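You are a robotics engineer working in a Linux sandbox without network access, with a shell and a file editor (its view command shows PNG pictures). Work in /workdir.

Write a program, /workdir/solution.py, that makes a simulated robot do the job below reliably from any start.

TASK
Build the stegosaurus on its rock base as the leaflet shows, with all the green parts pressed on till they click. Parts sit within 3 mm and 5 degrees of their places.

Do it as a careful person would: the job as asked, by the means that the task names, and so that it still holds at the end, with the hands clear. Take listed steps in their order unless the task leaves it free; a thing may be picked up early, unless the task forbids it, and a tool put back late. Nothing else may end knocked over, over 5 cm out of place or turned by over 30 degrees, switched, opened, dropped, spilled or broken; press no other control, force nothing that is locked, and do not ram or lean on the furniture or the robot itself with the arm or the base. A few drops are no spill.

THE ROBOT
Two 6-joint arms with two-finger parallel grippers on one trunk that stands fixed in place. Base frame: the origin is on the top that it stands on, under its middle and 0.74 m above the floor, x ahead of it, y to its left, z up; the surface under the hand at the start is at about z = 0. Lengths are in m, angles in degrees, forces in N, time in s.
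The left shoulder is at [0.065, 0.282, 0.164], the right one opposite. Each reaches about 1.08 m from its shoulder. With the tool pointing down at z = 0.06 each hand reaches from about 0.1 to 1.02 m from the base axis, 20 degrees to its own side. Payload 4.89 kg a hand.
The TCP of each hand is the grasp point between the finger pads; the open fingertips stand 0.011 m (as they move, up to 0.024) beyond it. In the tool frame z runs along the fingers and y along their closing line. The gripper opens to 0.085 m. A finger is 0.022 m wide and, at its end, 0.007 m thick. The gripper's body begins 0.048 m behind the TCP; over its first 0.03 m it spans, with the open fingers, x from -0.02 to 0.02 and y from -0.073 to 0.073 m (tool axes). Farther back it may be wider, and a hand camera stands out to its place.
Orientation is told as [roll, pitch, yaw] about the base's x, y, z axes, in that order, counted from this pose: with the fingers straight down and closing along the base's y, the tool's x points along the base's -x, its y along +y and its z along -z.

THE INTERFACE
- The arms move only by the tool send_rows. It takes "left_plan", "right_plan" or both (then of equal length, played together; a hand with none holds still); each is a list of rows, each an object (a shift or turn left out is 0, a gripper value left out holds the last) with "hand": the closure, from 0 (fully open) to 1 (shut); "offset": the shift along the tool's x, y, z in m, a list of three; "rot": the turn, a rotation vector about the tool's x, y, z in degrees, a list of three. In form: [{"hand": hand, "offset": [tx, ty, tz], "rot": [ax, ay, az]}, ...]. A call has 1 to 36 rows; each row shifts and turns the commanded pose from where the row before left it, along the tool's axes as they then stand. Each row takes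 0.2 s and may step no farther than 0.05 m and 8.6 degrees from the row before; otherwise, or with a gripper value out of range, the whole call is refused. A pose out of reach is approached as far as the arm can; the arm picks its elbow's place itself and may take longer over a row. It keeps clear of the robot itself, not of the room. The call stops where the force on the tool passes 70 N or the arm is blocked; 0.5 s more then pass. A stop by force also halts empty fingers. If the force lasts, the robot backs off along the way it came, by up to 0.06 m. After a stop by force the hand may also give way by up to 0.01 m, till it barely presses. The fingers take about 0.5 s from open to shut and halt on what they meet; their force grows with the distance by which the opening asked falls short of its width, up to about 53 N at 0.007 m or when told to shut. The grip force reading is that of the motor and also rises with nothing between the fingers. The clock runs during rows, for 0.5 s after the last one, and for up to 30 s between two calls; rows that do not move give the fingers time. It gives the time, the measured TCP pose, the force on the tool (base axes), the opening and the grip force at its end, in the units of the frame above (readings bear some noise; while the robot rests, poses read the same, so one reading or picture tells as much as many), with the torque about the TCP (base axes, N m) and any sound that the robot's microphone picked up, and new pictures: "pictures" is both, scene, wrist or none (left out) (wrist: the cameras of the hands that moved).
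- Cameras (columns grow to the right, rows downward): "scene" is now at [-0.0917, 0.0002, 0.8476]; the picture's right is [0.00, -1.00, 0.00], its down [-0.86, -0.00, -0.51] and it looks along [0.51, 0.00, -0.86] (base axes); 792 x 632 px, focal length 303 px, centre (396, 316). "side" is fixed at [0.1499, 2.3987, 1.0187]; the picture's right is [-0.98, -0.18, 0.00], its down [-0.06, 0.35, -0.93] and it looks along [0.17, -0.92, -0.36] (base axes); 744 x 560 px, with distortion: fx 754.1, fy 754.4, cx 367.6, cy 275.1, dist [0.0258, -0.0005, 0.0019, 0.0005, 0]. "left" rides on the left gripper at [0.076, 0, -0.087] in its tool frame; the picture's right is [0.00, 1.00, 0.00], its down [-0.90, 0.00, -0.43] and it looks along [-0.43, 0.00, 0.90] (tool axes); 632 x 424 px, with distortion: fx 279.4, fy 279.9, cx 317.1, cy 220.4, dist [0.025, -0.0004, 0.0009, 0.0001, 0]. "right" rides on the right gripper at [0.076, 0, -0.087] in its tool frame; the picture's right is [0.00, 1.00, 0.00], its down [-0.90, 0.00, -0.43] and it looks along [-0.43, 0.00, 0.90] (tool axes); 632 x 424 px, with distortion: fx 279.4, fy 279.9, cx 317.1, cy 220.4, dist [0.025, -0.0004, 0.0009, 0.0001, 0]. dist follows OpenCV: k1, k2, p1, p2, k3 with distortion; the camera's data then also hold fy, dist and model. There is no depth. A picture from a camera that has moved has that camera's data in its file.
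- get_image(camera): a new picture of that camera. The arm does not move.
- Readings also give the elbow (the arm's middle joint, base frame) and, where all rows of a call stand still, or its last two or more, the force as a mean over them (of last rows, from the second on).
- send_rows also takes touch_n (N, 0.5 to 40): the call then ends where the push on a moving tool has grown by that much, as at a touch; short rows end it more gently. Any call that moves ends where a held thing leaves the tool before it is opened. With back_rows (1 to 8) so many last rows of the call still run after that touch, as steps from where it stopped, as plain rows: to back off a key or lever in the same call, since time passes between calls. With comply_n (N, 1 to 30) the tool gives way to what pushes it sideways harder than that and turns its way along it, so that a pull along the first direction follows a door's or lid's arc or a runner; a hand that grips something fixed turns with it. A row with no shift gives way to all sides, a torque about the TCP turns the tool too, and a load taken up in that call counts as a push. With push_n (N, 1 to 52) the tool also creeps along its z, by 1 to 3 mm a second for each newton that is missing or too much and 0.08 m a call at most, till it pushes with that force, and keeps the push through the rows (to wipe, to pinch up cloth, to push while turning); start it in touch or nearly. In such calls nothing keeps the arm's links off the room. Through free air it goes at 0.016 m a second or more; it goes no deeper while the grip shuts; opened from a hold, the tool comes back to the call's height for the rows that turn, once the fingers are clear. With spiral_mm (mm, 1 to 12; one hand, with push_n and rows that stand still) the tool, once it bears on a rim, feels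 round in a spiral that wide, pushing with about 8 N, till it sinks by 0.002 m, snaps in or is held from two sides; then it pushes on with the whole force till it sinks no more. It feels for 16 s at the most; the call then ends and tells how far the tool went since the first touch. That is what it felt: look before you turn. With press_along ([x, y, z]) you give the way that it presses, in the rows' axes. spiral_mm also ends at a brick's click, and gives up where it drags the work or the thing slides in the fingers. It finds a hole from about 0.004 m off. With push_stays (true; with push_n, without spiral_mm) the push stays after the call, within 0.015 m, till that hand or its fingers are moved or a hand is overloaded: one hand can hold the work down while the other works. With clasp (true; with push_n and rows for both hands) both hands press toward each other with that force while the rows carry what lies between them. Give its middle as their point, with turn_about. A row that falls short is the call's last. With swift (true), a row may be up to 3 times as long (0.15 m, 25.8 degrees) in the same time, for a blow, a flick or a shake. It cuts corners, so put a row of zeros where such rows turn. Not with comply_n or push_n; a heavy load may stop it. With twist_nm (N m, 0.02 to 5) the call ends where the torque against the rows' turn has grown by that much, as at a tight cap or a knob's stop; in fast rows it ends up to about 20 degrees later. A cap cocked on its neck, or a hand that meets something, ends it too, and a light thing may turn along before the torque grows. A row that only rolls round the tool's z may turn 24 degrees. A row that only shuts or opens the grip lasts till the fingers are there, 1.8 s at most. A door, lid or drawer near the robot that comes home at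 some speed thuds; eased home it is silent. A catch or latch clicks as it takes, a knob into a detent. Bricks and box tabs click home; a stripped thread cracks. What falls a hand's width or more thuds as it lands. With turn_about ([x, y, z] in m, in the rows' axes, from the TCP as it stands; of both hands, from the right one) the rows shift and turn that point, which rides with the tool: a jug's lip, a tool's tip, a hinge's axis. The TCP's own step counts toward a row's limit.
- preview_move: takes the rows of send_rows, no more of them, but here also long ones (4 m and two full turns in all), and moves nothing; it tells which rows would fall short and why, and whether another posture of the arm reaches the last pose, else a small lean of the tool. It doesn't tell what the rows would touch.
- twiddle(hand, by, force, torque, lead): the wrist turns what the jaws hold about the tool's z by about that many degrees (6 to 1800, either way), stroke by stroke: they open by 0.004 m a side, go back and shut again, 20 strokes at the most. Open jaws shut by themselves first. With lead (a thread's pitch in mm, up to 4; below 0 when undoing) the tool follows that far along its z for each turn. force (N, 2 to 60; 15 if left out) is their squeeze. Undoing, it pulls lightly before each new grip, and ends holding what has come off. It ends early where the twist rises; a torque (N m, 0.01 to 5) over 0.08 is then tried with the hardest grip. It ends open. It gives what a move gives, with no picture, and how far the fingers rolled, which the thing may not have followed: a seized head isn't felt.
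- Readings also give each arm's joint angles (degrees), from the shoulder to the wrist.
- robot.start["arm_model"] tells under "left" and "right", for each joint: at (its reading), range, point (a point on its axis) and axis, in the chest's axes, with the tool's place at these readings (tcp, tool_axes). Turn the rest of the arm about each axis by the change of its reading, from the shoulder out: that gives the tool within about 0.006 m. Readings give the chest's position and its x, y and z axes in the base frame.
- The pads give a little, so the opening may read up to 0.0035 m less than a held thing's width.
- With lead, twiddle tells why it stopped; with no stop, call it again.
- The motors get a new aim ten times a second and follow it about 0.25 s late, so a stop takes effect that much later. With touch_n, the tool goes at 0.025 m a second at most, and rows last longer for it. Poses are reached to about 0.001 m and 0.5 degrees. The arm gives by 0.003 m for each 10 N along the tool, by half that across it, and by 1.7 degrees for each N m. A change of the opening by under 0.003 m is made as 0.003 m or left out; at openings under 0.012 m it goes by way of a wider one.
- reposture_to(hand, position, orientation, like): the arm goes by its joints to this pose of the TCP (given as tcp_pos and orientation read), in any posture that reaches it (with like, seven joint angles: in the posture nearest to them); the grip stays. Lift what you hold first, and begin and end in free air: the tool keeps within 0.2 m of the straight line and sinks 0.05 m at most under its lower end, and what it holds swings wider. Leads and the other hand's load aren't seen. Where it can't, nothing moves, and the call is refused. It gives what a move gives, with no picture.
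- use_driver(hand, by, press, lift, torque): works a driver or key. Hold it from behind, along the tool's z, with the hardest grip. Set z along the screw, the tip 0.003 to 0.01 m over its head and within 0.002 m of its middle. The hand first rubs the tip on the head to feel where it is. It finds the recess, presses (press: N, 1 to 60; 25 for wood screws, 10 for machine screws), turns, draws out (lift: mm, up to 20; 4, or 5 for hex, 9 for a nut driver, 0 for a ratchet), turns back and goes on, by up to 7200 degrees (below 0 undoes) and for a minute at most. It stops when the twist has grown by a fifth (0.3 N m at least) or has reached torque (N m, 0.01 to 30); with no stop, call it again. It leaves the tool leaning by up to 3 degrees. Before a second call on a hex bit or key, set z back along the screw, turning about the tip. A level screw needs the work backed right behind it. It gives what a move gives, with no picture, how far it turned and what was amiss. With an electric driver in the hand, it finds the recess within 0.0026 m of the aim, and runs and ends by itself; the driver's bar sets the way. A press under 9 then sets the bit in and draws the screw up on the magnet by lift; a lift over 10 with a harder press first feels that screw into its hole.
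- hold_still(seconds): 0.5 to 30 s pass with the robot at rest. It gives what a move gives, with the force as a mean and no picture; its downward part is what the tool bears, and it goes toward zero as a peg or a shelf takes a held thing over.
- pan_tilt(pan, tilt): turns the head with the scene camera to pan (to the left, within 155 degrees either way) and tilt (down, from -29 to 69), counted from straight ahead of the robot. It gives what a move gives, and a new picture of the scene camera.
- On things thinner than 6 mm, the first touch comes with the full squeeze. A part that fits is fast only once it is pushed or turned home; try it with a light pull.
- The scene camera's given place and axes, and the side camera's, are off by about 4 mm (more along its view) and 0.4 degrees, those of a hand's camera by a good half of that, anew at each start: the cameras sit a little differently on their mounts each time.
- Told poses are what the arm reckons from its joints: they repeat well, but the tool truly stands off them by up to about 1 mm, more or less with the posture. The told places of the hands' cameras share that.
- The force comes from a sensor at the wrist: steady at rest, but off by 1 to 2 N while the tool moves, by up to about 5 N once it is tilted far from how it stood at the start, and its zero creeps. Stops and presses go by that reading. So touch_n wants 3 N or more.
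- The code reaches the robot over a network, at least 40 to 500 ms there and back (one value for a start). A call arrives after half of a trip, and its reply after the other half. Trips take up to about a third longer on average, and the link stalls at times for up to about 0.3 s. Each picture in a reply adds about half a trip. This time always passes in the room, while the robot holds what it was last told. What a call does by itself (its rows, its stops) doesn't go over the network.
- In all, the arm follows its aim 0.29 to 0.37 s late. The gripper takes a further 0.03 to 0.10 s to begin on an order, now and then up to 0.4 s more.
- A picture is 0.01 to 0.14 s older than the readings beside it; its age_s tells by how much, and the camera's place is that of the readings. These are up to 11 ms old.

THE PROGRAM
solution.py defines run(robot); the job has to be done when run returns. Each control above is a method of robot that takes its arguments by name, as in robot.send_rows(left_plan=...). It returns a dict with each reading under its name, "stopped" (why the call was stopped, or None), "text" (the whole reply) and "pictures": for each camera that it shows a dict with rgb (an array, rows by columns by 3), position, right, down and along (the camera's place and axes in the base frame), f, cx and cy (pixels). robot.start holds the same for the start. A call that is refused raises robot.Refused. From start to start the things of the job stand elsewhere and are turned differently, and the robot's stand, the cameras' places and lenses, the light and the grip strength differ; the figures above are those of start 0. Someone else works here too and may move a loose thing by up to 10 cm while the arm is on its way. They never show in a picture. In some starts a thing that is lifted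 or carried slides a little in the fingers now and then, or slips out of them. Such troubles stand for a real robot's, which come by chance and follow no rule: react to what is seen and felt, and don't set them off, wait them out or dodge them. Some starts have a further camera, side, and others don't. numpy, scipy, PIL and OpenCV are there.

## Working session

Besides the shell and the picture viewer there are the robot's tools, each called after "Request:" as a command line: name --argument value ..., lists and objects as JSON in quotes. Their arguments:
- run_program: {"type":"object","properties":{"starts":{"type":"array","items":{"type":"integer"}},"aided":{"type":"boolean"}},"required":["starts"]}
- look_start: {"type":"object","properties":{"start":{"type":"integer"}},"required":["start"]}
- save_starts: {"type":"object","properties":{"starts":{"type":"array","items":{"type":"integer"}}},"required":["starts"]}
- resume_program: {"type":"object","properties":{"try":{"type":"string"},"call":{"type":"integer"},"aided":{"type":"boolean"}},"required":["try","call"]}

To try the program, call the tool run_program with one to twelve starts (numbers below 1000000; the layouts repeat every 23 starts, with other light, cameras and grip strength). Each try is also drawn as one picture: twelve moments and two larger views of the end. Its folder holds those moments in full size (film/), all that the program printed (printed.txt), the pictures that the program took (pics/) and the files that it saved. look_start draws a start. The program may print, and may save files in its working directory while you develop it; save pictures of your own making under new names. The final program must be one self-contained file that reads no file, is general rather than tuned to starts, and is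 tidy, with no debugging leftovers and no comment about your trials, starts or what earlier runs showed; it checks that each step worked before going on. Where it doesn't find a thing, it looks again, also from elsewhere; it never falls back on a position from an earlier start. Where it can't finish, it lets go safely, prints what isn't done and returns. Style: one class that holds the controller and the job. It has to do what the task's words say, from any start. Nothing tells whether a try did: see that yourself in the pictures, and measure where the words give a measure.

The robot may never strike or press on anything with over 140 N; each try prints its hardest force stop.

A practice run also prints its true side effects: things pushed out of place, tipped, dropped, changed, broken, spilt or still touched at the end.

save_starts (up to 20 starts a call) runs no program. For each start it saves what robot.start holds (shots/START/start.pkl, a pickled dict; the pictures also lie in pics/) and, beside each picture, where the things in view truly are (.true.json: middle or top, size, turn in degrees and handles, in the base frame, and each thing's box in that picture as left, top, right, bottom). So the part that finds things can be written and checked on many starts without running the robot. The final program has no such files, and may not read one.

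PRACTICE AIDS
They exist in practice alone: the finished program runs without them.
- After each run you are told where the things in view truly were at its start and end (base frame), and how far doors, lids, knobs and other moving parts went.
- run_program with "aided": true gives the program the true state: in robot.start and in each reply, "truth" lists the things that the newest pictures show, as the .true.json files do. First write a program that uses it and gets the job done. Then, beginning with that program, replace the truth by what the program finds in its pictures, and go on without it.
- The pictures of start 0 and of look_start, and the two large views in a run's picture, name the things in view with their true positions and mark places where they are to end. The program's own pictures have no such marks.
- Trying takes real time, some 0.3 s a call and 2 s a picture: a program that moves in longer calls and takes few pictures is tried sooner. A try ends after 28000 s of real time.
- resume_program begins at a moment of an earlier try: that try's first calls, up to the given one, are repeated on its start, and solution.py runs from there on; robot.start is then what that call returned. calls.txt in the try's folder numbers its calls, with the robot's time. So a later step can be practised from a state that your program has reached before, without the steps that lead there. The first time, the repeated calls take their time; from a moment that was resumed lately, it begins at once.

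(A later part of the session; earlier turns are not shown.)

Request:
run_program --starts '[58,59,60,61,62,63,64,65,66,67,68,76]'

```text
start 58: the program ran to its end; ended at 958 s after 506 calls; force stops 0; side effects: none; picture: runs/039_start58/film.png
truly, at the start (base frame, m): rock base middle [0.471, -0.081, 0.011], turned 101.0 degrees; model belly middle [0.537, -0.325, 0.016], turned 94.0 degrees; red back plate middle [0.572, 0.256, 0.03], turned 108.0 degrees; orange back plate middle [0.545, 0.143, 0.026], turned 108.0 degrees; orange back plate middle [0.499, 0.286, 0.026], turned 108.0 degrees; yellow back plate middle [0.587, 0.208, 0.023], turned 108.0 degrees; pink back plate middle [0.514, 0.238, 0.02], turned 108.0 degrees; yellow back plate middle [0.53, 0.19, 0.023], turned 108.0 degrees; pink back plate middle [0.557, 0.304, 0.02], turned 108.0 degrees; tail spike middle [0.484, 0.333, 0.024], turned 108.0 degrees; tail spike middle [0.541, 0.351, 0.024], turned 108.0 degrees; title plaque middle [0.602, 0.161, 0.018], turned 108.0 degrees; thin leg middle [0.593, -0.143, 0.022], turned 62.0 degrees; thin leg middle [0.596, -0.31, 0.022], turned 89.0 degrees; thick leg middle [0.648, -0.316, 0.022], turned 118.0 degrees; thick leg middle [0.474, -0.416, 0.022], turned 79.0 degrees
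truly, at the end (base frame, m): rock base middle [0.473, -0.08, 0.011], turned 100.0 degrees; model belly middle [0.471, -0.082, 0.066], turned 100.0 degrees; red back plate middle [0.471, -0.082, 0.125], turned 99.0 degrees; orange back plate middle [0.477, -0.12, 0.118], turned 100.0 degrees; orange back plate middle [0.465, -0.045, 0.118], turned 100.0 degrees; yellow back plate middle [0.456, 0.004, 0.106], turned 100.0 degrees; pink back plate middle [0.49, -0.192, 0.099], turned 100.0 degrees; yellow back plate middle [0.485, -0.164, 0.105], turned 100.0 degrees; pink back plate middle [0.451, 0.033, 0.101], turned 100.0 degrees; tail spike middle [0.446, 0.063, 0.101], turned 99.0 degrees; tail spike middle [0.441, 0.09, 0.099], turned 100.0 degrees; title plaque middle [0.516, -0.074, 0.019], turned 100.0 degrees; thin leg middle [0.492, -0.124, 0.036], turned 99.0 degrees; thin leg middle [0.465, -0.128, 0.036], turned 100.0 degrees; thick leg middle [0.444, -0.041, 0.036], turned 100.0 degrees; thick leg middle [0.482, -0.034, 0.036], turned 100.0 degrees
The stegosaurus is built.
real 1715 s

start 59: the program ran to its end; ended at 959 s after 532 calls; force stops 0; side effects: none; picture: runs/039_start59/film.png
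truly, at the start (base frame, m): rock base middle [0.448, -0.028, 0.011], turned 120.0 degrees; model belly middle [0.533, -0.298, 0.016], turned 82.0 degrees; red back plate middle [0.599, 0.268, 0.03], turned 87.0 degrees; orange back plate middle [0.534, 0.171, 0.026], turned 87.0 degrees; orange back plate middle [0.542, 0.32, 0.026], turned 87.0 degrees; yellow back plate middle [0.597, 0.218, 0.023], turned 87.0 degrees; pink back plate middle [0.539, 0.27, 0.02], turned 87.0 degrees; yellow back plate middle [0.537, 0.221, 0.023], turned 87.0 degrees; pink back plate middle [0.602, 0.317, 0.02], turned 87.0 degrees; tail spike middle [0.544, 0.37, 0.024], turned 87.0 degrees; tail spike middle [0.604, 0.367, 0.024], turned 87.0 degrees; title plaque middle [0.594, 0.168, 0.018], turned 87.0 degrees; thin leg middle [0.657, -0.265, 0.022], turned 79.0 degrees; thin leg middle [0.617, -0.381, 0.022], turned 58.0 degrees; thick leg middle [0.643, -0.332, 0.022], turned 71.0 degrees; thick leg middle [0.573, -0.478, 0.022], turned 119.0 degrees
truly, at the end (base frame, m): rock base middle [0.449, -0.028, 0.011], turned 120.0 degrees; model belly middle [0.448, -0.03, 0.066], turned 119.0 degrees; red back plate middle [0.448, -0.029, 0.125], turned 120.0 degrees; orange back plate middle [0.429, 0.004, 0.118], turned 119.0 degrees; orange back plate middle [0.466, -0.063, 0.118], turned 119.0 degrees; yellow back plate middle [0.405, 0.046, 0.106], turned 120.0 degrees; pink back plate middle [0.502, -0.126, 0.099], turned 120.0 degrees; yellow back plate middle [0.488, -0.102, 0.105], turned 120.0 degrees; pink back plate middle [0.39, 0.072, 0.101], turned 120.0 degrees; tail spike middle [0.375, 0.098, 0.101], turned 120.0 degrees; tail spike middle [0.362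, 0.123, 0.099], turned 120.0 degrees; title plaque middle [0.487, -0.007, 0.019], turned 120.0 degrees; thin leg middle [0.458, -0.075, 0.036], turned 120.0 degrees; thin leg middle [0.482, -0.062, 0.036], turned 120.0 degrees; thick leg middle [0.442, 0.019, 0.036], turned 120.0 degrees; thick leg middle [0.409, 0.0, 0.036], turned 120.0 degrees
outer spike, attempt 1: the spike is no longer where it was
outer spike, attempt 2: the spike is no longer where it was
The stegosaurus is built.
real 1713 s

start 60: the program ran to its end; ended at 1315 s after 635 calls; force stops 0; side effects: none; picture: runs/039_start60/film.png
truly, at the start (base frame, m): rock base middle [0.498, -0.041, 0.011], turned 88.0 degrees; model belly middle [0.527, -0.327, 0.016], turned 79.0 degrees; red back plate middle [0.583, 0.234, 0.03], turned 84.0 degrees; orange back plate middle [0.512, 0.142, 0.026], turned 84.0 degrees; orange back plate middle [0.529, 0.291, 0.026], turned 84.0 degrees; yellow back plate middle [0.577, 0.185, 0.023], turned 84.0 degrees; pink back plate middle [0.523, 0.241, 0.02], turned 84.0 degrees; yellow back plate middle [0.518, 0.191, 0.023], turned 84.0 degrees; pink back plate middle [0.589, 0.284, 0.02], turned 84.0 degrees; tail spike middle [0.535, 0.34, 0.024], turned 84.0 degrees; tail spike middle [0.594, 0.334, 0.024], turned 84.0 degrees; title plaque middle [0.572, 0.135, 0.018], turned 84.0 degrees; thin leg middle [0.612, -0.196, 0.022], turned 56.0 degrees; thin leg middle [0.605, -0.346, 0.022], turned 112.0 degrees; thick leg middle [0.562, -0.196, 0.022], turned 118.0 degrees; thick leg middle [0.569, -0.482, 0.022], turned 84.0 degrees
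truly, at the end (base frame, m): rock base middle [0.496, -0.043, 0.011], turned 88.0 degrees; model belly middle [0.494, -0.044, 0.066], turned 88.0 degrees; red back plate middle [0.494, -0.044, 0.125], turned 88.0 degrees; orange back plate middle [0.493, -0.082, 0.118], turned 88.0 degrees; orange back plate middle [0.495, -0.006, 0.118], turned 88.0 degrees; yellow back plate middle [0.492, -0.127, 0.105], turned 88.0 degrees; pink back plate middle [0.498, 0.073, 0.101], turned 88.0 degrees; yellow back plate middle [0.497, 0.043, 0.106], turned 88.0 degrees; pink back plate middle [0.491, -0.155, 0.099], turned 89.0 degrees; tail spike middle [0.499, 0.103, 0.101], turned 88.0 degrees; tail spike middle [0.5, 0.131, 0.099], turned 88.0 degrees; title plaque middle [0.54, -0.045, 0.019], turned 88.0 degrees; thin leg middle [0.506, -0.089, 0.036], turned 88.0 degrees; thin leg middle [0.479, -0.088, 0.036], turned 88.0 degrees; thick leg middle [0.515, 0.001, 0.036], turned 88.0 degrees; thick leg middle [0.477, 0.002, 0.036], turned 89.0 degrees
tail, attempt 1: the tail is no longer where it was
front orange plate, attempt 1: the orange plate slipped out of the fingers
inner spike, attempt 1: the spike is no longer where it was
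The stegosaurus is built.
real 2138 s

start 61: the program ran to its end; ended at 897 s after 501 calls; force stops 0; side effects: none; picture: runs/039_start61/film.png
truly, at the start (base frame, m): rock base middle [0.51, -0.015, 0.011], turned 64.0 degrees; model belly middle [0.539, -0.364, 0.016], turned 92.0 degrees; red back plate middle [0.595, 0.287, 0.03], turned 68.0 degrees; orange back plate middle [0.502, 0.217, 0.026], turned 68.0 degrees; orange back plate middle [0.559, 0.356, 0.026], turned 68.0 degrees; yellow back plate middle [0.576, 0.241, 0.023], turned 68.0 degrees; pink back plate middle [0.54, 0.31, 0.02], turned 68.0 degrees; yellow back plate middle [0.521, 0.264, 0.023], turned 68.0 degrees; pink back plate middle [0.614, 0.333, 0.02], turned 68.0 degrees; tail spike middle [0.578, 0.402, 0.024], turned 68.0 degrees; tail spike middle [0.634, 0.379, 0.024], turned 68.0 degrees; title plaque middle [0.557, 0.194, 0.018], turned 68.0 degrees; thin leg middle [0.588, -0.196, 0.022], turned 80.0 degrees; thin leg middle [0.474, -0.401, 0.022], turned 104.0 degrees; thick leg middle [0.511, -0.199, 0.022], turned 57.0 degrees; thick leg middle [0.64, -0.43, 0.022], turned 104.0 degrees
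truly, at the end (base frame, m): rock base middle [0.512, -0.014, 0.011], turned 63.0 degrees; model belly middle [0.51, -0.014, 0.066], turned 63.0 degrees; red back plate middle [0.51, -0.014, 0.125], turned 64.0 degrees; orange back plate middle [0.527, 0.02, 0.118], turned 63.0 degrees; orange back plate middle [0.493, -0.048, 0.118], turned 64.0 degrees; yellow back plate middle [0.472, -0.089, 0.105], turned 63.0 degrees; pink back plate middle [0.46, -0.114, 0.099], turned 64.0 degrees; yellow back plate middle [0.549, 0.064, 0.106], turned 63.0 degrees; pink back plate middle [0.563, 0.09, 0.101], turned 63.0 degrees; tail spike middle [0.588, 0.142, 0.099], turned 63.0 degrees; tail spike middle [0.576, 0.117, 0.101], turned 63.0 degrees; title plaque middle [0.55, -0.035, 0.019], turned 63.0 degrees; thin leg middle [0.501, -0.061, 0.036], turned 64.0 degrees; thin leg middle [0.477, -0.049, 0.036], turned 63.0 degrees; thick leg middle [0.512, 0.034, 0.036], turned 64.0 degrees; thick leg middle [0.546, 0.017, 0.036], turned 63.0 degrees
The stegosaurus is built.
real 1673 s

start 62: the program ran to its end; ended at 896 s after 506 calls; force stops 0; side effects: none; picture: runs/039_start62/film.png
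truly, at the start (base frame, m): rock base middle [0.456, -0.039, 0.011], turned 57.0 degrees; model belly middle [0.543, -0.37, 0.016], turned 86.0 degrees; red back plate middle [0.524, 0.27, 0.03], turned 80.0 degrees; orange back plate middle [0.447, 0.182, 0.026], turned 80.0 degrees; orange back plate middle [0.473, 0.33, 0.026], turned 80.0 degrees; yellow back plate middle [0.515, 0.221, 0.023], turned 80.0 degrees; pink back plate middle [0.465, 0.281, 0.02], turned 80.0 degrees; yellow back plate middle [0.456, 0.232, 0.023], turned 80.0 degrees; pink back plate middle [0.532, 0.32, 0.02], turned 80.0 degrees; tail spike middle [0.482, 0.379, 0.024], turned 80.0 degrees; tail spike middle [0.541, 0.369, 0.024], turned 80.0 degrees; title plaque middle [0.506, 0.172, 0.018], turned 80.0 degrees; thin leg middle [0.62, -0.115, 0.022], turned 56.0 degrees; thin leg middle [0.47, -0.372, 0.022], turned 55.0 degrees; thick leg middle [0.606, -0.181, 0.022], turned 110.0 degrees; thick leg middle [0.53, -0.499, 0.022], turned 99.0 degrees
truly, at the end (base frame, m): rock base middle [0.457, -0.039, 0.011], turned 57.0 degrees; model belly middle [0.455, -0.038, 0.066], turned 57.0 degrees; red back plate middle [0.455, -0.038, 0.125], turned 57.0 degrees; orange back plate middle [0.475, -0.007, 0.118], turned 56.0 degrees; orange back plate middle [0.434, -0.07, 0.118], turned 57.0 degrees; yellow back plate middle [0.409, -0.108, 0.105], turned 57.0 degrees; pink back plate middle [0.394, -0.131, 0.099], turned 57.0 degrees; yellow back plate middle [0.502, 0.035, 0.106], turned 57.0 degrees; pink back plate middle [0.518, 0.06, 0.101], turned 57.0 degrees; tail spike middle [0.534, 0.086, 0.101], turned 57.0 degrees; tail spike middle [0.549, 0.109, 0.099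], turned 57.0 degrees; title plaque middle [0.493, -0.064, 0.019], turned 57.0 degrees; thin leg middle [0.441, -0.083, 0.036], turned 56.0 degrees; thin leg middle [0.419, -0.068, 0.036], turned 57.0 degrees; thick leg middle [0.464, 0.01, 0.036], turned 57.0 degrees; thick leg middle [0.495, -0.011, 0.036], turned 57.0 degrees
The stegosaurus is built.
real 1644 s

start 63: the program ran to its end; ended at 1116 s after 556 calls; force stops 0; side effects: none; picture: runs/039_start63/film.png
truly, at the start (base frame, m): rock base middle [0.501, -0.064, 0.011], turned 107.0 degrees; model belly middle [0.533, -0.366, 0.016], turned 96.0 degrees; red back plate middle [0.524, 0.24, 0.03], turned 91.0 degrees; orange back plate middle [0.466, 0.139, 0.026], turned 91.0 degrees; orange back plate middle [0.463, 0.289, 0.026], turned 91.0 degrees; yellow back plate middle [0.525, 0.19, 0.023], turned 91.0 degrees; pink back plate middle [0.464, 0.239, 0.02], turned 91.0 degrees; yellow back plate middle [0.465, 0.189, 0.023], turned 91.0 degrees; pink back plate middle [0.523, 0.29, 0.02], turned 91.0 degrees; tail spike middle [0.462, 0.339, 0.024], turned 91.0 degrees; tail spike middle [0.522, 0.34, 0.024], turned 91.0 degrees; title plaque middle [0.526, 0.14, 0.018], turned 91.0 degrees; thin leg middle [0.602, -0.234, 0.022], turned 98.0 degrees; thin leg middle [0.624, -0.321, 0.022], turned 93.0 degrees; thick leg middle [0.65, -0.205, 0.022], turned 71.0 degrees; thick leg middle [0.603, -0.482, 0.022], turned 98.0 degrees
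truly, at the end (base frame, m): rock base middle [0.503, -0.064, 0.011], turned 107.0 degrees; model belly middle [0.501, -0.066, 0.066], turned 107.0 degrees; red back plate middle [0.501, -0.066, 0.125], turned 108.0 degrees; orange back plate middle [0.512, -0.102, 0.118], turned 107.0 degrees; orange back plate middle [0.49, -0.029, 0.118], turned 107.0 degrees; yellow back plate middle [0.526, -0.145, 0.105], turned 108.0 degrees; pink back plate middle [0.534, -0.172, 0.099], turned 107.0 degrees; yellow back plate middle [0.475, 0.017, 0.106], turned 107.0 degrees; pink back plate middle [0.466, 0.046, 0.101], turned 107.0 degrees; tail spike middle [0.457, 0.074, 0.101], turned 108.0 degrees; tail spike middle [0.449, 0.101, 0.099], turned 108.0 degrees; title plaque middle [0.545, -0.053, 0.019], turned 107.0 degrees; thin leg middle [0.527, -0.105, 0.036], turned 106.0 degrees; thin leg middle [0.501, -0.113, 0.036], turned 106.0 degrees; thick leg middle [0.506, -0.017, 0.036], turned 107.0 degrees; thick leg middle [0.47, -0.028, 0.036], turned 107.0 degrees
The stegosaurus is built.
real 1882 s

start 64: the program ran to its end; ended at 976 s after 548 calls; force stops 0; side effects: none; picture: runs/039_start64/film.png
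truly, at the start (base frame, m): rock base middle [0.477, -0.041, 0.011], turned 107.0 degrees; model belly middle [0.53, -0.381, 0.016], turned 100.0 degrees; red back plate middle [0.547, 0.268, 0.03], turned 91.0 degrees; orange back plate middle [0.489, 0.168, 0.026], turned 91.0 degrees; orange back plate middle [0.487, 0.318, 0.026], turned 91.0 degrees; yellow back plate middle [0.548, 0.218, 0.023], turned 91.0 degrees; pink back plate middle [0.487, 0.268, 0.02], turned 91.0 degrees; yellow back plate middle [0.488, 0.218, 0.023], turned 91.0 degrees; pink back plate middle [0.547, 0.318, 0.02], turned 91.0 degrees; tail spike middle [0.486, 0.368, 0.024], turned 91.0 degrees; tail spike middle [0.546, 0.368, 0.024], turned 91.0 degrees; title plaque middle [0.549, 0.168, 0.018], turned 91.0 degrees; thin leg middle [0.547, -0.198, 0.022], turned 77.0 degrees; thin leg middle [0.597, -0.41, 0.022], turned 91.0 degrees; thick leg middle [0.542, -0.256, 0.022], turned 81.0 degrees; thick leg middle [0.631, -0.471, 0.022], turned 102.0 degrees
truly, at the end (base frame, m): rock base middle [0.434, 0.019, 0.011], turned 104.0 degrees; model belly middle [0.432, 0.018, 0.066], turned 104.0 degrees; red back plate middle [0.432, 0.018, 0.125], turned 105.0 degrees; orange back plate middle [0.423, 0.055, 0.118], turned 104.0 degrees; orange back plate middle [0.441, -0.019, 0.118], turned 104.0 degrees; yellow back plate middle [0.411, 0.102, 0.106], turned 104.0 degrees; pink back plate middle [0.459, -0.09, 0.099], turned 104.0 degrees; yellow back plate middle [0.453, -0.062, 0.105], turned 104.0 degrees; pink back plate middle [0.404, 0.131, 0.101], turned 104.0 degrees; tail spike middle [0.396, 0.16, 0.101], turned 104.0 degrees; tail spike middle [0.389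, 0.188, 0.099], turned 103.0 degrees; title plaque middle [0.476, 0.029, 0.019], turned 104.0 degrees; thin leg middle [0.456, -0.022, 0.036], turned 104.0 degrees; thin leg middle [0.43, -0.029, 0.036], turned 104.0 degrees; thick leg middle [0.403, 0.057, 0.036], turned 104.0 degrees; thick leg middle [0.439, 0.066, 0.036], turned 104.0 degrees
first hind leg, attempt 1: the thick leg slipped out of the fingers
The stegosaurus is built.
real 1682 s

start 65: the program ran to its end; ended at 1084 s after 557 calls; force stops 0; side effects: none; picture: runs/039_start65/film.png
truly, at the start (base frame, m): rock base middle [0.505, -0.043, 0.011], turned 58.0 degrees; model belly middle [0.536, -0.351, 0.016], turned 84.0 degrees; red back plate middle [0.593, 0.312, 0.03], turned 108.0 degrees; orange back plate middle [0.567, 0.199, 0.026], turned 108.0 degrees; orange back plate middle [0.52, 0.341, 0.026], turned 108.0 degrees; yellow back plate middle [0.608, 0.265, 0.023], turned 108.0 degrees; pink back plate middle [0.536, 0.293, 0.02], turned 108.0 degrees; yellow back plate middle [0.551, 0.246, 0.023], turned 108.0 degrees; pink back plate middle [0.577, 0.36, 0.02], turned 108.0 degrees; tail spike middle [0.504, 0.388, 0.024], turned 108.0 degrees; tail spike middle [0.561, 0.407, 0.024], turned 108.0 degrees; title plaque middle [0.624, 0.218, 0.018], turned 108.0 degrees; thin leg middle [0.659, -0.178, 0.022], turned 102.0 degrees; thin leg middle [0.642, -0.289, 0.022], turned 69.0 degrees; thick leg middle [0.65, -0.338, 0.022], turned 109.0 degrees; thick leg middle [0.534, -0.491, 0.022], turned 90.0 degrees
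truly, at the end (base frame, m): rock base middle [0.506, -0.042, 0.011], turned 58.0 degrees; model belly middle [0.504, -0.042, 0.066], turned 57.0 degrees; red back plate middle [0.504, -0.042, 0.125], turned 57.0 degrees; orange back plate middle [0.524, -0.01, 0.118], turned 57.0 degrees; orange back plate middle [0.483, -0.074, 0.118], turned 57.0 degrees; yellow back plate middle [0.55, 0.031, 0.106], turned 57.0 degrees; pink back plate middle [0.567, 0.057, 0.101], turned 57.0 degrees; yellow back plate middle [0.459, -0.112, 0.105], turned 58.0 degrees; pink back plate middle [0.444, -0.135, 0.099], turned 57.0 degrees; tail spike middle [0.583, 0.082, 0.101], turned 57.0 degrees; tail spike middle [0.598, 0.105, 0.099], turned 58.0 degrees; title plaque middle [0.543, -0.066, 0.019], turned 58.0 degrees; thin leg middle [0.468, -0.072, 0.036], turned 57.0 degrees; thin leg middle [0.491, -0.087, 0.036], turned 58.0 degrees; thick leg middle [0.544, -0.014, 0.036], turned 57.0 degrees; thick leg middle [0.512, 0.007, 0.036], turned 58.0 degrees
The stegosaurus is built.
real 1898 s

start 66: the program ran to its end; ended at 1095 s after 539 calls; force stops 0; side effects: none; picture: runs/039_start66/film.png
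truly, at the start (base frame, m): rock base middle [0.513, -0.071, 0.011], turned 57.0 degrees; model belly middle [0.53, -0.339, 0.016], turned 78.0 degrees; red back plate middle [0.627, 0.236, 0.03], turned 101.0 degrees; orange back plate middle [0.586, 0.126, 0.026], turned 101.0 degrees; orange back plate middle [0.559, 0.274, 0.026], turned 101.0 degrees; yellow back plate middle [0.636, 0.186, 0.023], turned 101.0 degrees; pink back plate middle [0.568, 0.225, 0.02], turned 101.0 degrees; yellow back plate middle [0.577, 0.175, 0.023], turned 101.0 degrees; pink back plate middle [0.618, 0.285, 0.02], turned 101.0 degrees; tail spike middle [0.55, 0.323, 0.024], turned 101.0 degrees; tail spike middle [0.609, 0.334, 0.024], turned 101.0 degrees; title plaque middle [0.645, 0.137, 0.018], turned 101.0 degrees; thin leg middle [0.625, -0.243, 0.022], turned 109.0 degrees; thin leg middle [0.658, -0.361, 0.022], turned 107.0 degrees; thick leg middle [0.636, -0.297, 0.022], turned 85.0 degrees; thick leg middle [0.642, -0.464, 0.022], turned 112.0 degrees
truly, at the end (base frame, m): rock base middle [0.515, -0.071, 0.011], turned 56.0 degrees; model belly middle [0.513, -0.071, 0.066], turned 57.0 degrees; red back plate middle [0.513, -0.07, 0.125], turned 58.0 degrees; orange back plate middle [0.492, -0.103, 0.118], turned 57.0 degrees; orange back plate middle [0.534, -0.039, 0.118], turned 57.0 degrees; yellow back plate middle [0.56, 0.002, 0.106], turned 57.0 degrees; pink back plate middle [0.577, 0.027, 0.101], turned 57.0 degrees; yellow back plate middle [0.467, -0.14, 0.105], turned 57.0 degrees; pink back plate middle [0.452, -0.163, 0.099], turned 57.0 degrees; tail spike middle [0.593, 0.052, 0.101], turned 57.0 degrees; tail spike middle [0.608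, 0.076, 0.099], turned 57.0 degrees; title plaque middle [0.551, -0.097, 0.019], turned 57.0 degrees; thin leg middle [0.499, -0.116, 0.036], turned 56.0 degrees; thin leg middle [0.477, -0.101, 0.036], turned 56.0 degrees; thick leg middle [0.554, -0.044, 0.036], turned 56.0 degrees; thick leg middle [0.522, -0.023, 0.036], turned 56.0 degrees
red plate, attempt 1: no red plate is to be seen in the rack
The stegosaurus is built.
real 1920 s

start 67: the program ran to its end; ended at 965 s after 499 calls; force stops 0; side effects: none; picture: runs/039_start67/film.png
truly, at the start (base frame, m): rock base middle [0.465, -0.049, 0.011], turned 114.0 degrees; model belly middle [0.518, -0.373, 0.016], turned 93.0 degrees; red back plate middle [0.561, 0.282, 0.03], turned 92.0 degrees; orange back plate middle [0.504, 0.18, 0.026], turned 92.0 degrees; orange back plate middle [0.5, 0.33, 0.026], turned 92.0 degrees; yellow back plate middle [0.563, 0.232, 0.023], turned 92.0 degrees; pink back plate middle [0.501, 0.28, 0.02], turned 92.0 degrees; yellow back plate middle [0.503, 0.23, 0.023], turned 92.0 degrees; pink back plate middle [0.56, 0.331, 0.02], turned 92.0 degrees; tail spike middle [0.498, 0.38, 0.024], turned 92.0 degrees; tail spike middle [0.558, 0.381, 0.024], turned 92.0 degrees; title plaque middle [0.564, 0.182, 0.018], turned 92.0 degrees; thin leg middle [0.643, -0.182, 0.022], turned 60.0 degrees; thin leg middle [0.658, -0.399, 0.022], turned 101.0 degrees; thick leg middle [0.582, -0.3, 0.022], turned 74.0 degrees; thick leg middle [0.58, -0.446, 0.022], turned 100.0 degrees
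truly, at the end (base frame, m): rock base middle [0.469, -0.05, 0.011], turned 112.0 degrees; model belly middle [0.468, -0.052, 0.066], turned 112.0 degrees; red back plate middle [0.468, -0.052, 0.125], turned 112.0 degrees; orange back plate middle [0.454, -0.017, 0.118], turned 112.0 degrees; orange back plate middle [0.483, -0.087, 0.118], turned 112.0 degrees; yellow back plate middle [0.436, 0.029, 0.106], turned 112.0 degrees; pink back plate middle [0.424, 0.056, 0.101], turned 112.0 degrees; yellow back plate middle [0.5, -0.129, 0.105], turned 112.0 degrees; pink back plate middle [0.51, -0.155, 0.099], turned 112.0 degrees; tail spike middle [0.413, 0.084, 0.101], turned 112.0 degrees; tail spike middle [0.402, 0.11, 0.099], turned 112.0 degrees; title plaque middle [0.51, -0.034, 0.019], turned 112.0 degrees; thin leg middle [0.498, -0.088, 0.036], turned 112.0 degrees; thin leg middle [0.473, -0.099, 0.036], turned 112.0 degrees; thick leg middle [0.433, -0.018, 0.036], turned 113.0 degrees; thick leg middle [0.468, -0.003, 0.036], turned 112.0 degrees
The stegosaurus is built.
real 1700 s

start 68: the program ran to its end; ended at 1052 s after 500 calls; force stops 0; side effects: none; picture: runs/039_start68/film.png
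truly, at the start (base frame, m): rock base middle [0.452, -0.021, 0.011], turned 108.0 degrees; model belly middle [0.516, -0.27, 0.016], turned 97.0 degrees; red back plate middle [0.6, 0.323, 0.03], turned 108.0 degrees; orange back plate middle [0.574, 0.209, 0.026], turned 108.0 degrees; orange back plate middle [0.527, 0.352, 0.026], turned 108.0 degrees; yellow back plate middle [0.615, 0.275, 0.023], turned 108.0 degrees; pink back plate middle [0.543, 0.304, 0.02], turned 108.0 degrees; yellow back plate middle [0.558, 0.257, 0.023], turned 108.0 degrees; pink back plate middle [0.584, 0.37, 0.02], turned 108.0 degrees; tail spike middle [0.511, 0.399, 0.024], turned 108.0 degrees; tail spike middle [0.568, 0.418, 0.024], turned 108.0 degrees; title plaque middle [0.631, 0.228, 0.018], turned 108.0 degrees; thin leg middle [0.634, -0.245, 0.022], turned 103.0 degrees; thin leg middle [0.641, -0.359, 0.022], turned 57.0 degrees; thick leg middle [0.587, -0.303, 0.022], turned 99.0 degrees; thick leg middle [0.541, -0.443, 0.022], turned 78.0 degrees
truly, at the end (base frame, m): rock base middle [0.453, -0.021, 0.011], turned 107.0 degrees; model belly middle [0.451, -0.023, 0.066], turned 107.0 degrees; red back plate middle [0.451, -0.022, 0.125], turned 107.0 degrees; orange back plate middle [0.44, 0.014, 0.118], turned 107.0 degrees; orange back plate middle [0.462, -0.059, 0.118], turned 107.0 degrees; yellow back plate middle [0.476, -0.102, 0.105], turned 107.0 degrees; pink back plate middle [0.485, -0.129, 0.099], turned 107.0 degrees; yellow back plate middle [0.425, 0.061, 0.106], turned 108.0 degrees; pink back plate middle [0.416, 0.089, 0.101], turned 108.0 degrees; tail spike middle [0.407, 0.118, 0.101], turned 107.0 degrees; tail spike middle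 [0.398, 0.144, 0.099], turned 107.0 degrees; title plaque middle [0.495, -0.009, 0.019], turned 108.0 degrees; thin leg middle [0.478, -0.061, 0.036], turned 107.0 degrees; thin leg middle [0.452, -0.069, 0.036], turned 108.0 degrees; thick leg middle [0.42, 0.015, 0.036], turned 107.0 degrees; thick leg middle [0.456, 0.026, 0.036], turned 107.0 degrees
The stegosaurus is built.
real 1840 s

start 76: the program ran to its end; ended at 1073 s after 600 calls; force stops 0; side effects: none; picture: runs/039_start76/film.png
truly, at the start (base frame, m): rock base middle [0.501, -0.064, 0.011], turned 71.0 degrees; model belly middle [0.544, -0.383, 0.016], turned 89.0 degrees; red back plate middle [0.554, 0.318, 0.03], turned 113.0 degrees; orange back plate middle [0.539, 0.202, 0.026], turned 113.0 degrees; orange back plate middle [0.479, 0.34, 0.026], turned 113.0 degrees; yellow back plate middle [0.574, 0.272, 0.023], turned 113.0 degrees; yellow back plate middle [0.519, 0.248, 0.023], turned 113.0 degrees; pink back plate middle [0.534, 0.364, 0.02], turned 113.0 degrees; tail spike middle [0.459, 0.386, 0.024], turned 113.0 degrees; tail spike middle [0.514, 0.41, 0.024], turned 113.0 degrees; title plaque middle [0.594, 0.226, 0.018], turned 113.0 degrees; thin leg middle [0.655, -0.136, 0.022], turned 81.0 degrees; thin leg middle [0.64, -0.25, 0.022], turned 99.0 degrees; thick leg middle [0.629, -0.321, 0.022], turned 98.0 degrees; thick leg middle [0.616, -0.423, 0.022], turned 117.0 degrees; model back middle [0.433, -0.277, 0.019], turned 71.0 degrees
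truly, at the end (base frame, m): rock base middle [0.585, -0.09, 0.011], turned 72.0 degrees; model belly middle [0.583, -0.09, 0.066], turned 72.0 degrees; red back plate middle [0.583, -0.09, 0.125], turned 72.0 degrees; orange back plate middle [0.595, -0.054, 0.118], turned 72.0 degrees; orange back plate middle [0.572, -0.126, 0.118], turned 72.0 degrees; yellow back plate middle [0.61, -0.007, 0.106], turned 72.0 degrees; pink back plate middle [0.619, 0.022, 0.101], turned 72.0 degrees; yellow back plate middle [0.558, -0.169, 0.105], turned 72.0 degrees; pink back plate middle [0.549, -0.195, 0.099], turned 72.0 degrees; tail spike middle [0.628, 0.05, 0.101], turned 72.0 degrees; tail spike middle [0.637, 0.077, 0.099], turned 72.0 degrees; title plaque middle [0.627, -0.104, 0.019], turned 73.0 degrees; thin leg middle [0.556, -0.129, 0.036], turned 72.0 degrees; thin leg middle [0.582, -0.137, 0.036], turned 72.0 degrees; thick leg middle [0.615, -0.053, 0.036], turned 72.0 degrees; thick leg middle [0.579, -0.041, 0.036], turned 72.0 degrees
neck, attempt 1: the fingers did not get hold of the neck
head, attempt 1: the leaflet is in the way
The stegosaurus is built.
real 1857 s
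```

```bash
cd /workdir; for s in 58 59 60 61 62 63 64 65 66 67 68 76; do echo -n "$s:$(grep -c snap runs/039_start$s/log.txt) "; done; echo; for r in 038_start47 038_start56 038_start57 039_start59 039_start60 039_start66 039_start76; do echo "#### $r"; grep -B5 -A3 "attempt" runs/$r/log.txt | cut -c1-190; done
```

```text
58:8 59:8 60:8 61:8 62:8 63:8 64:8 65:8 66:8 67:8 68:8 76:8 
#### 038_start47
[304 630]   best rack  0.75 [ 518.47  315.29    0.88   -0.14   -0.06 -106.98] d [ 0.15 -0.12  0.88 -0.14 -0.06 -0.04]
[305 630]   grasp (0, 19) gap 7.6
[307 636]   fit orange plate  0.79 [460.44 228.03   5.26   0.44   0.37  72.81] d [-0.2  -0.09 -0.27  0.03  0.04  0.04] 
[307 636]   best orange plate  0.63 [460.28 223.02   6.03  -0.08  -4.54  72.64] d [-4.84 -1.32  0.75 -0.52 -4.91 -0.13]
[307 636]   fit orange plate agree 0.27 [460.8  227.95   5.24   0.49   0.37  72.83] d [ 0.03 -0.37 -0.02  0.05 -0.    0.02] 
hind orange plate, attempt 1: the orange plate is no longer where it was
[319 656]   best neck  0.74 [ 448.74 -126.05   73.72    0.12    0.22   71.21] d [ 0.41 -0.35 -0.28  0.12  0.22 -0.22]
[325 666]   best rack  0.86 [ 518.35  315.43    0.97   -0.05   -0.06 -107.05] d [-0.1  -0.16  0.97 -0.05 -0.06 -0.07]
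[326 666]   grasp (0, 19) gap 7.6
#### 038_start56
[23 55]   fit base agree 0.87 [479.24 -61.51   0.13   0.19  -0.02  68.76] d [-0.04  0.03 -0.01  0.17  0.02 -0.04] 
[23 55] ===== plaque
[25 61]   best rack  0.55 [494.32 310.83   1.15   0.08  -0.17  79.88] d [-5.42 -5.09  1.15  0.08 -0.17  0.09]
[27 63]   best rack  0.58 [494.96 310.95   1.16   0.09   0.07  80.01] d [ 0.23 -0.61  1.16  0.09  0.07  0.13]
[29 65]   best rack  0.52 [495.18 311.26   0.72  -0.06  -0.03  79.95] d [ 0.35 -0.16  0.72 -0.06 -0.03 -0.05]
plaque, attempt 1: no plaque is to be seen in the rack
[35 72]   STANDUP
[42 86]   best base  0.92 [479.35 -61.84   0.11   0.04  -0.02  68.95] d [-0.31 -0.19 -0.03  0.03  0.02  0.14]
[42 86]   best rack  0.40 [495.1  311.3    0.92   0.04   0.2   80.04] d [0.02 0.09 0.92 0.04 0.2  0.09]
--
[64 155]   grasp (0, 19) gap 5.0
[65 155]   grasp (0, 19) gap 5.0
[67 166]   fit plaque  0.89 [522.37 204.54   4.96  -0.03  -0.1   80.38] d [ 0.11  0.79  0.12 -0.03 -0.1  -0.12] 
[67 166]   fit plaque agree 0.88 [522.4  204.6    5.05  -0.    -0.1   80.28] d [ 0.07 -0.02  0.08  0.02 -0.01 -0.1 ] 
[70 171]   closed left w 5 open 4.8 off [ 0.21 -0.08  0.55 -0.2  -0.1  -0.12]
plaque, attempt 2: the plaque slipped out of the fingers
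[82 186]   STANDUP
[89 200]   best base  0.80 [478.96 -62.8   -0.3   -0.05   0.39  68.73] d [-0.7   0.1  -0.13 -0.08  0.34  0.02]
[89 200]   best rack  0.48 [501.2  310.48  -0.21  -0.03  -0.22  80.08] d [ 0.28 -6.07 -0.21 -0.03 -0.22  0.12]
#### 038_start57
[201 407]    push left 25 [ 490.3   11.1  128.2    0.3  -15.2 -103.1] F [-6.0, 3.9, 23.3] open 0.0
[203 411]   stock tail [380. 180.  87.] 0.86 r410; orange plate [481. 200.  90.] 0.91 r0; yellow plate [481. 250.  90.] 0.89 r0; yellow plate [541. 249.  90.] 0.88 r0; pink plate [481. 300. 
[204 411]   grasp (0, 49) gap 33.6
[205 414]   fit neck  0.49 [ 328.69 -274.02   -0.69   -0.06   -0.2    64.87] d [ 0.26 -0.   -0.34 -0.02 -0.1  -0.01] 
[205 414]   fit neck agree 0.00 [ 328.7  -274.02   -0.69   -0.06   -0.19   64.87] d [-0.   -0.01  0.    0.    0.    0.  ] 
neck, attempt 1: the neck is no longer where it was
[216 434]   best back  0.74 [479.48 -34.88  73.09   0.1   -0.19  76.82] d [-0.11 -0.1  -0.36 -0.01 -0.13 -0.18]
[218 438]    push left 8 [ 490.5   11.4  128.1    0.2  -15.  -102.9] F [-2.2, 2.1, 9.5] open 0.0
[219 441]    push left 25 [ 490.6   11.4  128.     0.2  -15.2 -103. ] F [-5.8, 3.4, 23.4] open 0.0
#### 039_start59
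[439 811]   best rack  0.70 [569.52 270.45  -1.05   0.15   0.07  86.52] d [ 1.73 -1.72 -1.05  0.15  0.07 -0.16]
[440 811]   grasp (0, 19) gap 7.9
[442 814]   fit spike  0.58 [605.63 368.39   3.39  -0.5    0.07  86.03] d [-0.11  0.03  0.14 -0.04  0.04  0.33] 
[442 814]   best spike  0.49 [609.13 367.28  -1.88  -4.49  -4.85  91.31] d [-0.87 -3.52 -5.3  -4.   -4.96  5.23]
[442 814]   fit spike agree 0.27 [605.6  368.42   3.35  -0.5    0.11  86.17] d [ 0.02  0.04 -0.04 -0.    0.04  0.14] 
outer spike, attempt 1: the spike is no longer where it was
[454 834]   best neck  0.79 [483.18 -91.58  73.24   0.14   0.24 120.03] d [-0.09 -0.31 -0.76  0.14  0.24  0.24]
[460 843]   best rack  0.70 [570.08 270.86  -2.02   0.37  -0.02  86.66] d [ 0.44 -0.53 -2.02  0.37 -0.02  0.14]
[461 843]   grasp (0, 19) gap 8.0
[463 846]   fit spike  0.49 [605.83 368.89   2.55  -0.44  -0.14  85.63] d [-0.11  0.11  0.25 -0.07  0.02 -0.18] 
[463 846]   best spike  0.46 [603.2  367.58  -0.44   8.28  -4.87  89.4 ] d [-1.51  2.55 -2.97  8.73 -4.76  3.72]
[463 846]   fit spike agree 0.23 [605.8  368.83   2.53  -0.44  -0.13  85.7 ] d [-0.06  0.03 -0.02 -0.01  0.01  0.06] 
outer spike, attempt 2: the spike is no longer where it was
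[475 866]   best neck  0.83 [482.28 -90.75  72.65   0.13   0.29 119.75] d [ 1.17  0.36 -0.59 -0.01  0.04 -0.29]
[481 875]   best rack  0.69 [566.91 268.7    1.53  -0.07   0.11  86.38] d [-2.34  3.04  1.53 -0.07  0.11 -0.28]
[482 875]   grasp (30, 19) gap 11.4
#### 039_start60
[274 577]    push right 25 [492.7 -92.  128.1   0.  -15.3  87.8] F [-6.6, -1.1, 24.8] open 0.0
[276 581]   stock head [ 336. -402.   51.] 0.79 r455; yellow plate [516. 189.  83.] 0.82 r0; yellow plate [577. 182.  83.] 0.89 r0; pink plate [522. 239.  83.] 0.58 r0; red plate [582. 232. 
[277 581]   grasp (0, 49) gap 42.4
[278 584]   fit tail  0.47 [375.28  81.37   0.1    0.19   0.16  95.82] d [-0.02 -0.    0.02  0.08  0.07  0.01] 
[278 584]   fit tail agree 0.00 [375.28  81.37   0.1    0.19   0.16  95.82] d [ 0. -0.  0.  0.  0. -0.] 
tail, attempt 1: the tail is no longer where it was
[289 605]   best back  0.78 [494.02 -44.06  74.39   0.78   0.26  87.79] d [ 0.6   0.04 -0.63  0.12  0.08  0.15]
[291 610]    push right 8 [493.2 -91.8 128.2   0.  -14.9  87.7] F [-2.4, -1.0, 7.7] open 0.0
[292 612]    push right 25 [493.2 -91.8 128.1  -0.2 -15.1  87.7] F [-3.6, -2.3, 23.9] open 0.0
--
[363 756]   grasp (0, 19) gap 63.4
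[365 764]   fit orange plate  0.78 [410.5  299.81   1.78  -0.22   0.05  90.73] d [ 0.11  0.12  0.35 -0.22  0.05  1.  ] 
[365 764]   fit orange plate agree 0.60 [410.45 299.83   1.75  -0.22   0.05  90.75] d [ 0.02  0.05 -0.03  0.    0.01  0.02] 
[368 770]   closed left w 5 open 4.8 off [ 0.18 -0.35  0.26 -0.2   0.3  -0.27]
[372 776]   best neck  0.78 [ 493.02 -115.09   74.37    0.22    0.31   88.16] d [ 1.18 -1.85  0.37  0.22  0.31  0.52]
front orange plate, attempt 1: the orange plate slipped out of the fingers
[387 802]   STANDUP
[394 816]   best base  0.83 [494.3  -44.61  -0.52  -0.11  -0.28  87.39] d [-0.51  0.99 -0.52 -0.11 -0.28 -0.76]
[394 816]   best rack  0.53 [551.16 237.3    2.11  -0.08  -0.41  83.31] d [-0.78 -0.17  2.11 -0.08 -0.41 -0.07]
--
[545 1150]   best rack  0.71 [555.48 240.54  -1.31   0.24   0.08  83.37] d [ 0.37 -0.39 -1.31  0.24  0.08  0.01]
[546 1150]   grasp (0, 19) gap 7.2
[548 1154]   fit spike  0.50 [536.38 343.74   1.99  -0.61   0.15  82.68] d [ 0.58  0.1  -1.03  0.04  0.07 -0.78] 
[548 1154]   best spike  0.43 [534.15 341.34  -0.69   6.53  -3.45  87.61] d [-2.65  1.94 -2.67  7.12 -3.65  4.89]
[548 1154]   fit spike agree 0.21 [536.4  343.91   1.99  -0.61   0.18  82.67] d [ 0.18 -0.   -0.    0.    0.03 -0.01] 
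inner spike, attempt 1: the spike is no longer where it was
[560 1175]   best neck  0.84 [ 492.22 -115.     73.88    0.12    0.17   88.59] d [-0.55 -0.48 -0.12  0.12  0.17  0.29]
[566 1186]   best rack  0.68 [552.79 238.67   2.12  -0.07   0.1   83.32] d [-2.17  2.46  2.12 -0.07  0.1  -0.04]
[567 1186]   grasp (0, 19) gap 8.3
#### 039_start66
[320 661]   fit orange plate  0.91 [ 491.34 -104.2    97.77    0.02   -0.01   55.72] d [-1.58 -0.79  0.77  0.02 -0.01 -0.42] 
[320 661] ===== red plate
[322 667]   best rack  0.62 [594.17 228.72   1.91  -0.05  -0.02 -79.78] d [-0.36 -4.15  1.91 -0.05 -0.02  0.32]
[324 669]   best rack  0.57 [594.   227.93   1.7   -0.06   0.19 -79.65] d [ 0.75 -0.31  1.7  -0.06  0.19  0.13]
[326 672]   best rack  0.60 [593.95 229.11   1.51   0.01  -0.31 -79.47] d [-1.17  0.17  1.51  0.01 -0.31  0.18]
red plate, attempt 1: no red plate is to be seen in the rack
[334 685]   STANDUP
[341 699]   best base  0.83 [510.15 -74.05  -0.92   0.62   0.22  55.61] d [-4.06  0.38 -0.92  0.62  0.22 -0.54]
[341 699]   best rack  0.69 [597.7  229.52   1.69  -0.34  -0.05 -79.68] d [ 0.28  3.76  1.69 -0.34 -0.05 -0.22]
#### 039_start76
[201 365]   grasp (0, 49) gap 5.1
[202 368]   fit neck  0.87 [ 315.27 -205.45    1.3     0.18    0.35   92.15] d [-0.12 -0.02  0.23  0.11  0.25 -0.09] 
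[202 368]   fit neck agree 0.87 [ 315.28 -205.41    1.24    0.21    0.46   92.1 ] d [ 0.04 -0.02 -0.06  0.03  0.12 -0.04] 
[204 370]   TEXT right stopped in row 4 (right hand): the force on the tool changed by as much as was asked; the commanded pose now lies on the row's line, as far along as the tool got
[205 372]   closed right w 35 open 49.1 off [  0.09  -0.28 -34.11  -0.2    0.    -0.15]
neck, attempt 1: the fingers did not get hold of the neck
[212 384] SLIDE [263.    6.    0.    0.    0.   94.5] [264.57 -13.94   0.     0.     0.    94.5 ]
[234 419]   best back  0.83 [581.09 -91.05  72.63   0.12   0.    71.81] d [-0.16 -0.15 -0.27  0.14  0.06 -0.22]
[236 423]    push left 8 [ 596.3  -45.9  127.4    0.1  -15.1 -108.4] F [-2.0, -0.5, 9.4] open 0.0
--
[297 531] ===== head
[302 538]   best back  0.80 [581.93 -90.39  73.23   0.11  -0.13  71.92] d [-0.84  0.85 -0.77  0.11 -0.13 -0.45]
[304 543]    push left 8 [ 596.9  -45.7  127.4    0.   -15.1 -107.8] F [-1.5, 0.1, 7.2] open 0.0
[305 545]    push left 50 [ 596.9  -45.6  127.3    0.3  -15.5 -107.9] F [-13.0, 5.2, 50.7] open 0.0
[307 548]   stock spike [515. 411. -67.] 0.85 r0; spike [460. 387. -67.] 0.87 r0; pink plate [535. 364. -66.] 0.88 r0; orange plate [479. 340. -67.] 0.91 r0; red plate [555. 318. -67.] 0.95 
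head, attempt 1: the leaflet is in the way
[314 559] SLIDE [263.  -29.    0.    0.    0.   94.5] [292.12 -16.68   0.     0.     0.    94.5 ]
[332 588] SLIDE [291. -33.   0.   0.   0.  94.] [320.23 -20.93   0.     0.     0.    94.  ]
[356 624]   best back  0.72 [581.61 -90.08  73.13   0.29  -0.27  72.11] d [ 0.2   0.4  -0.1   0.18 -0.14  0.19]
```

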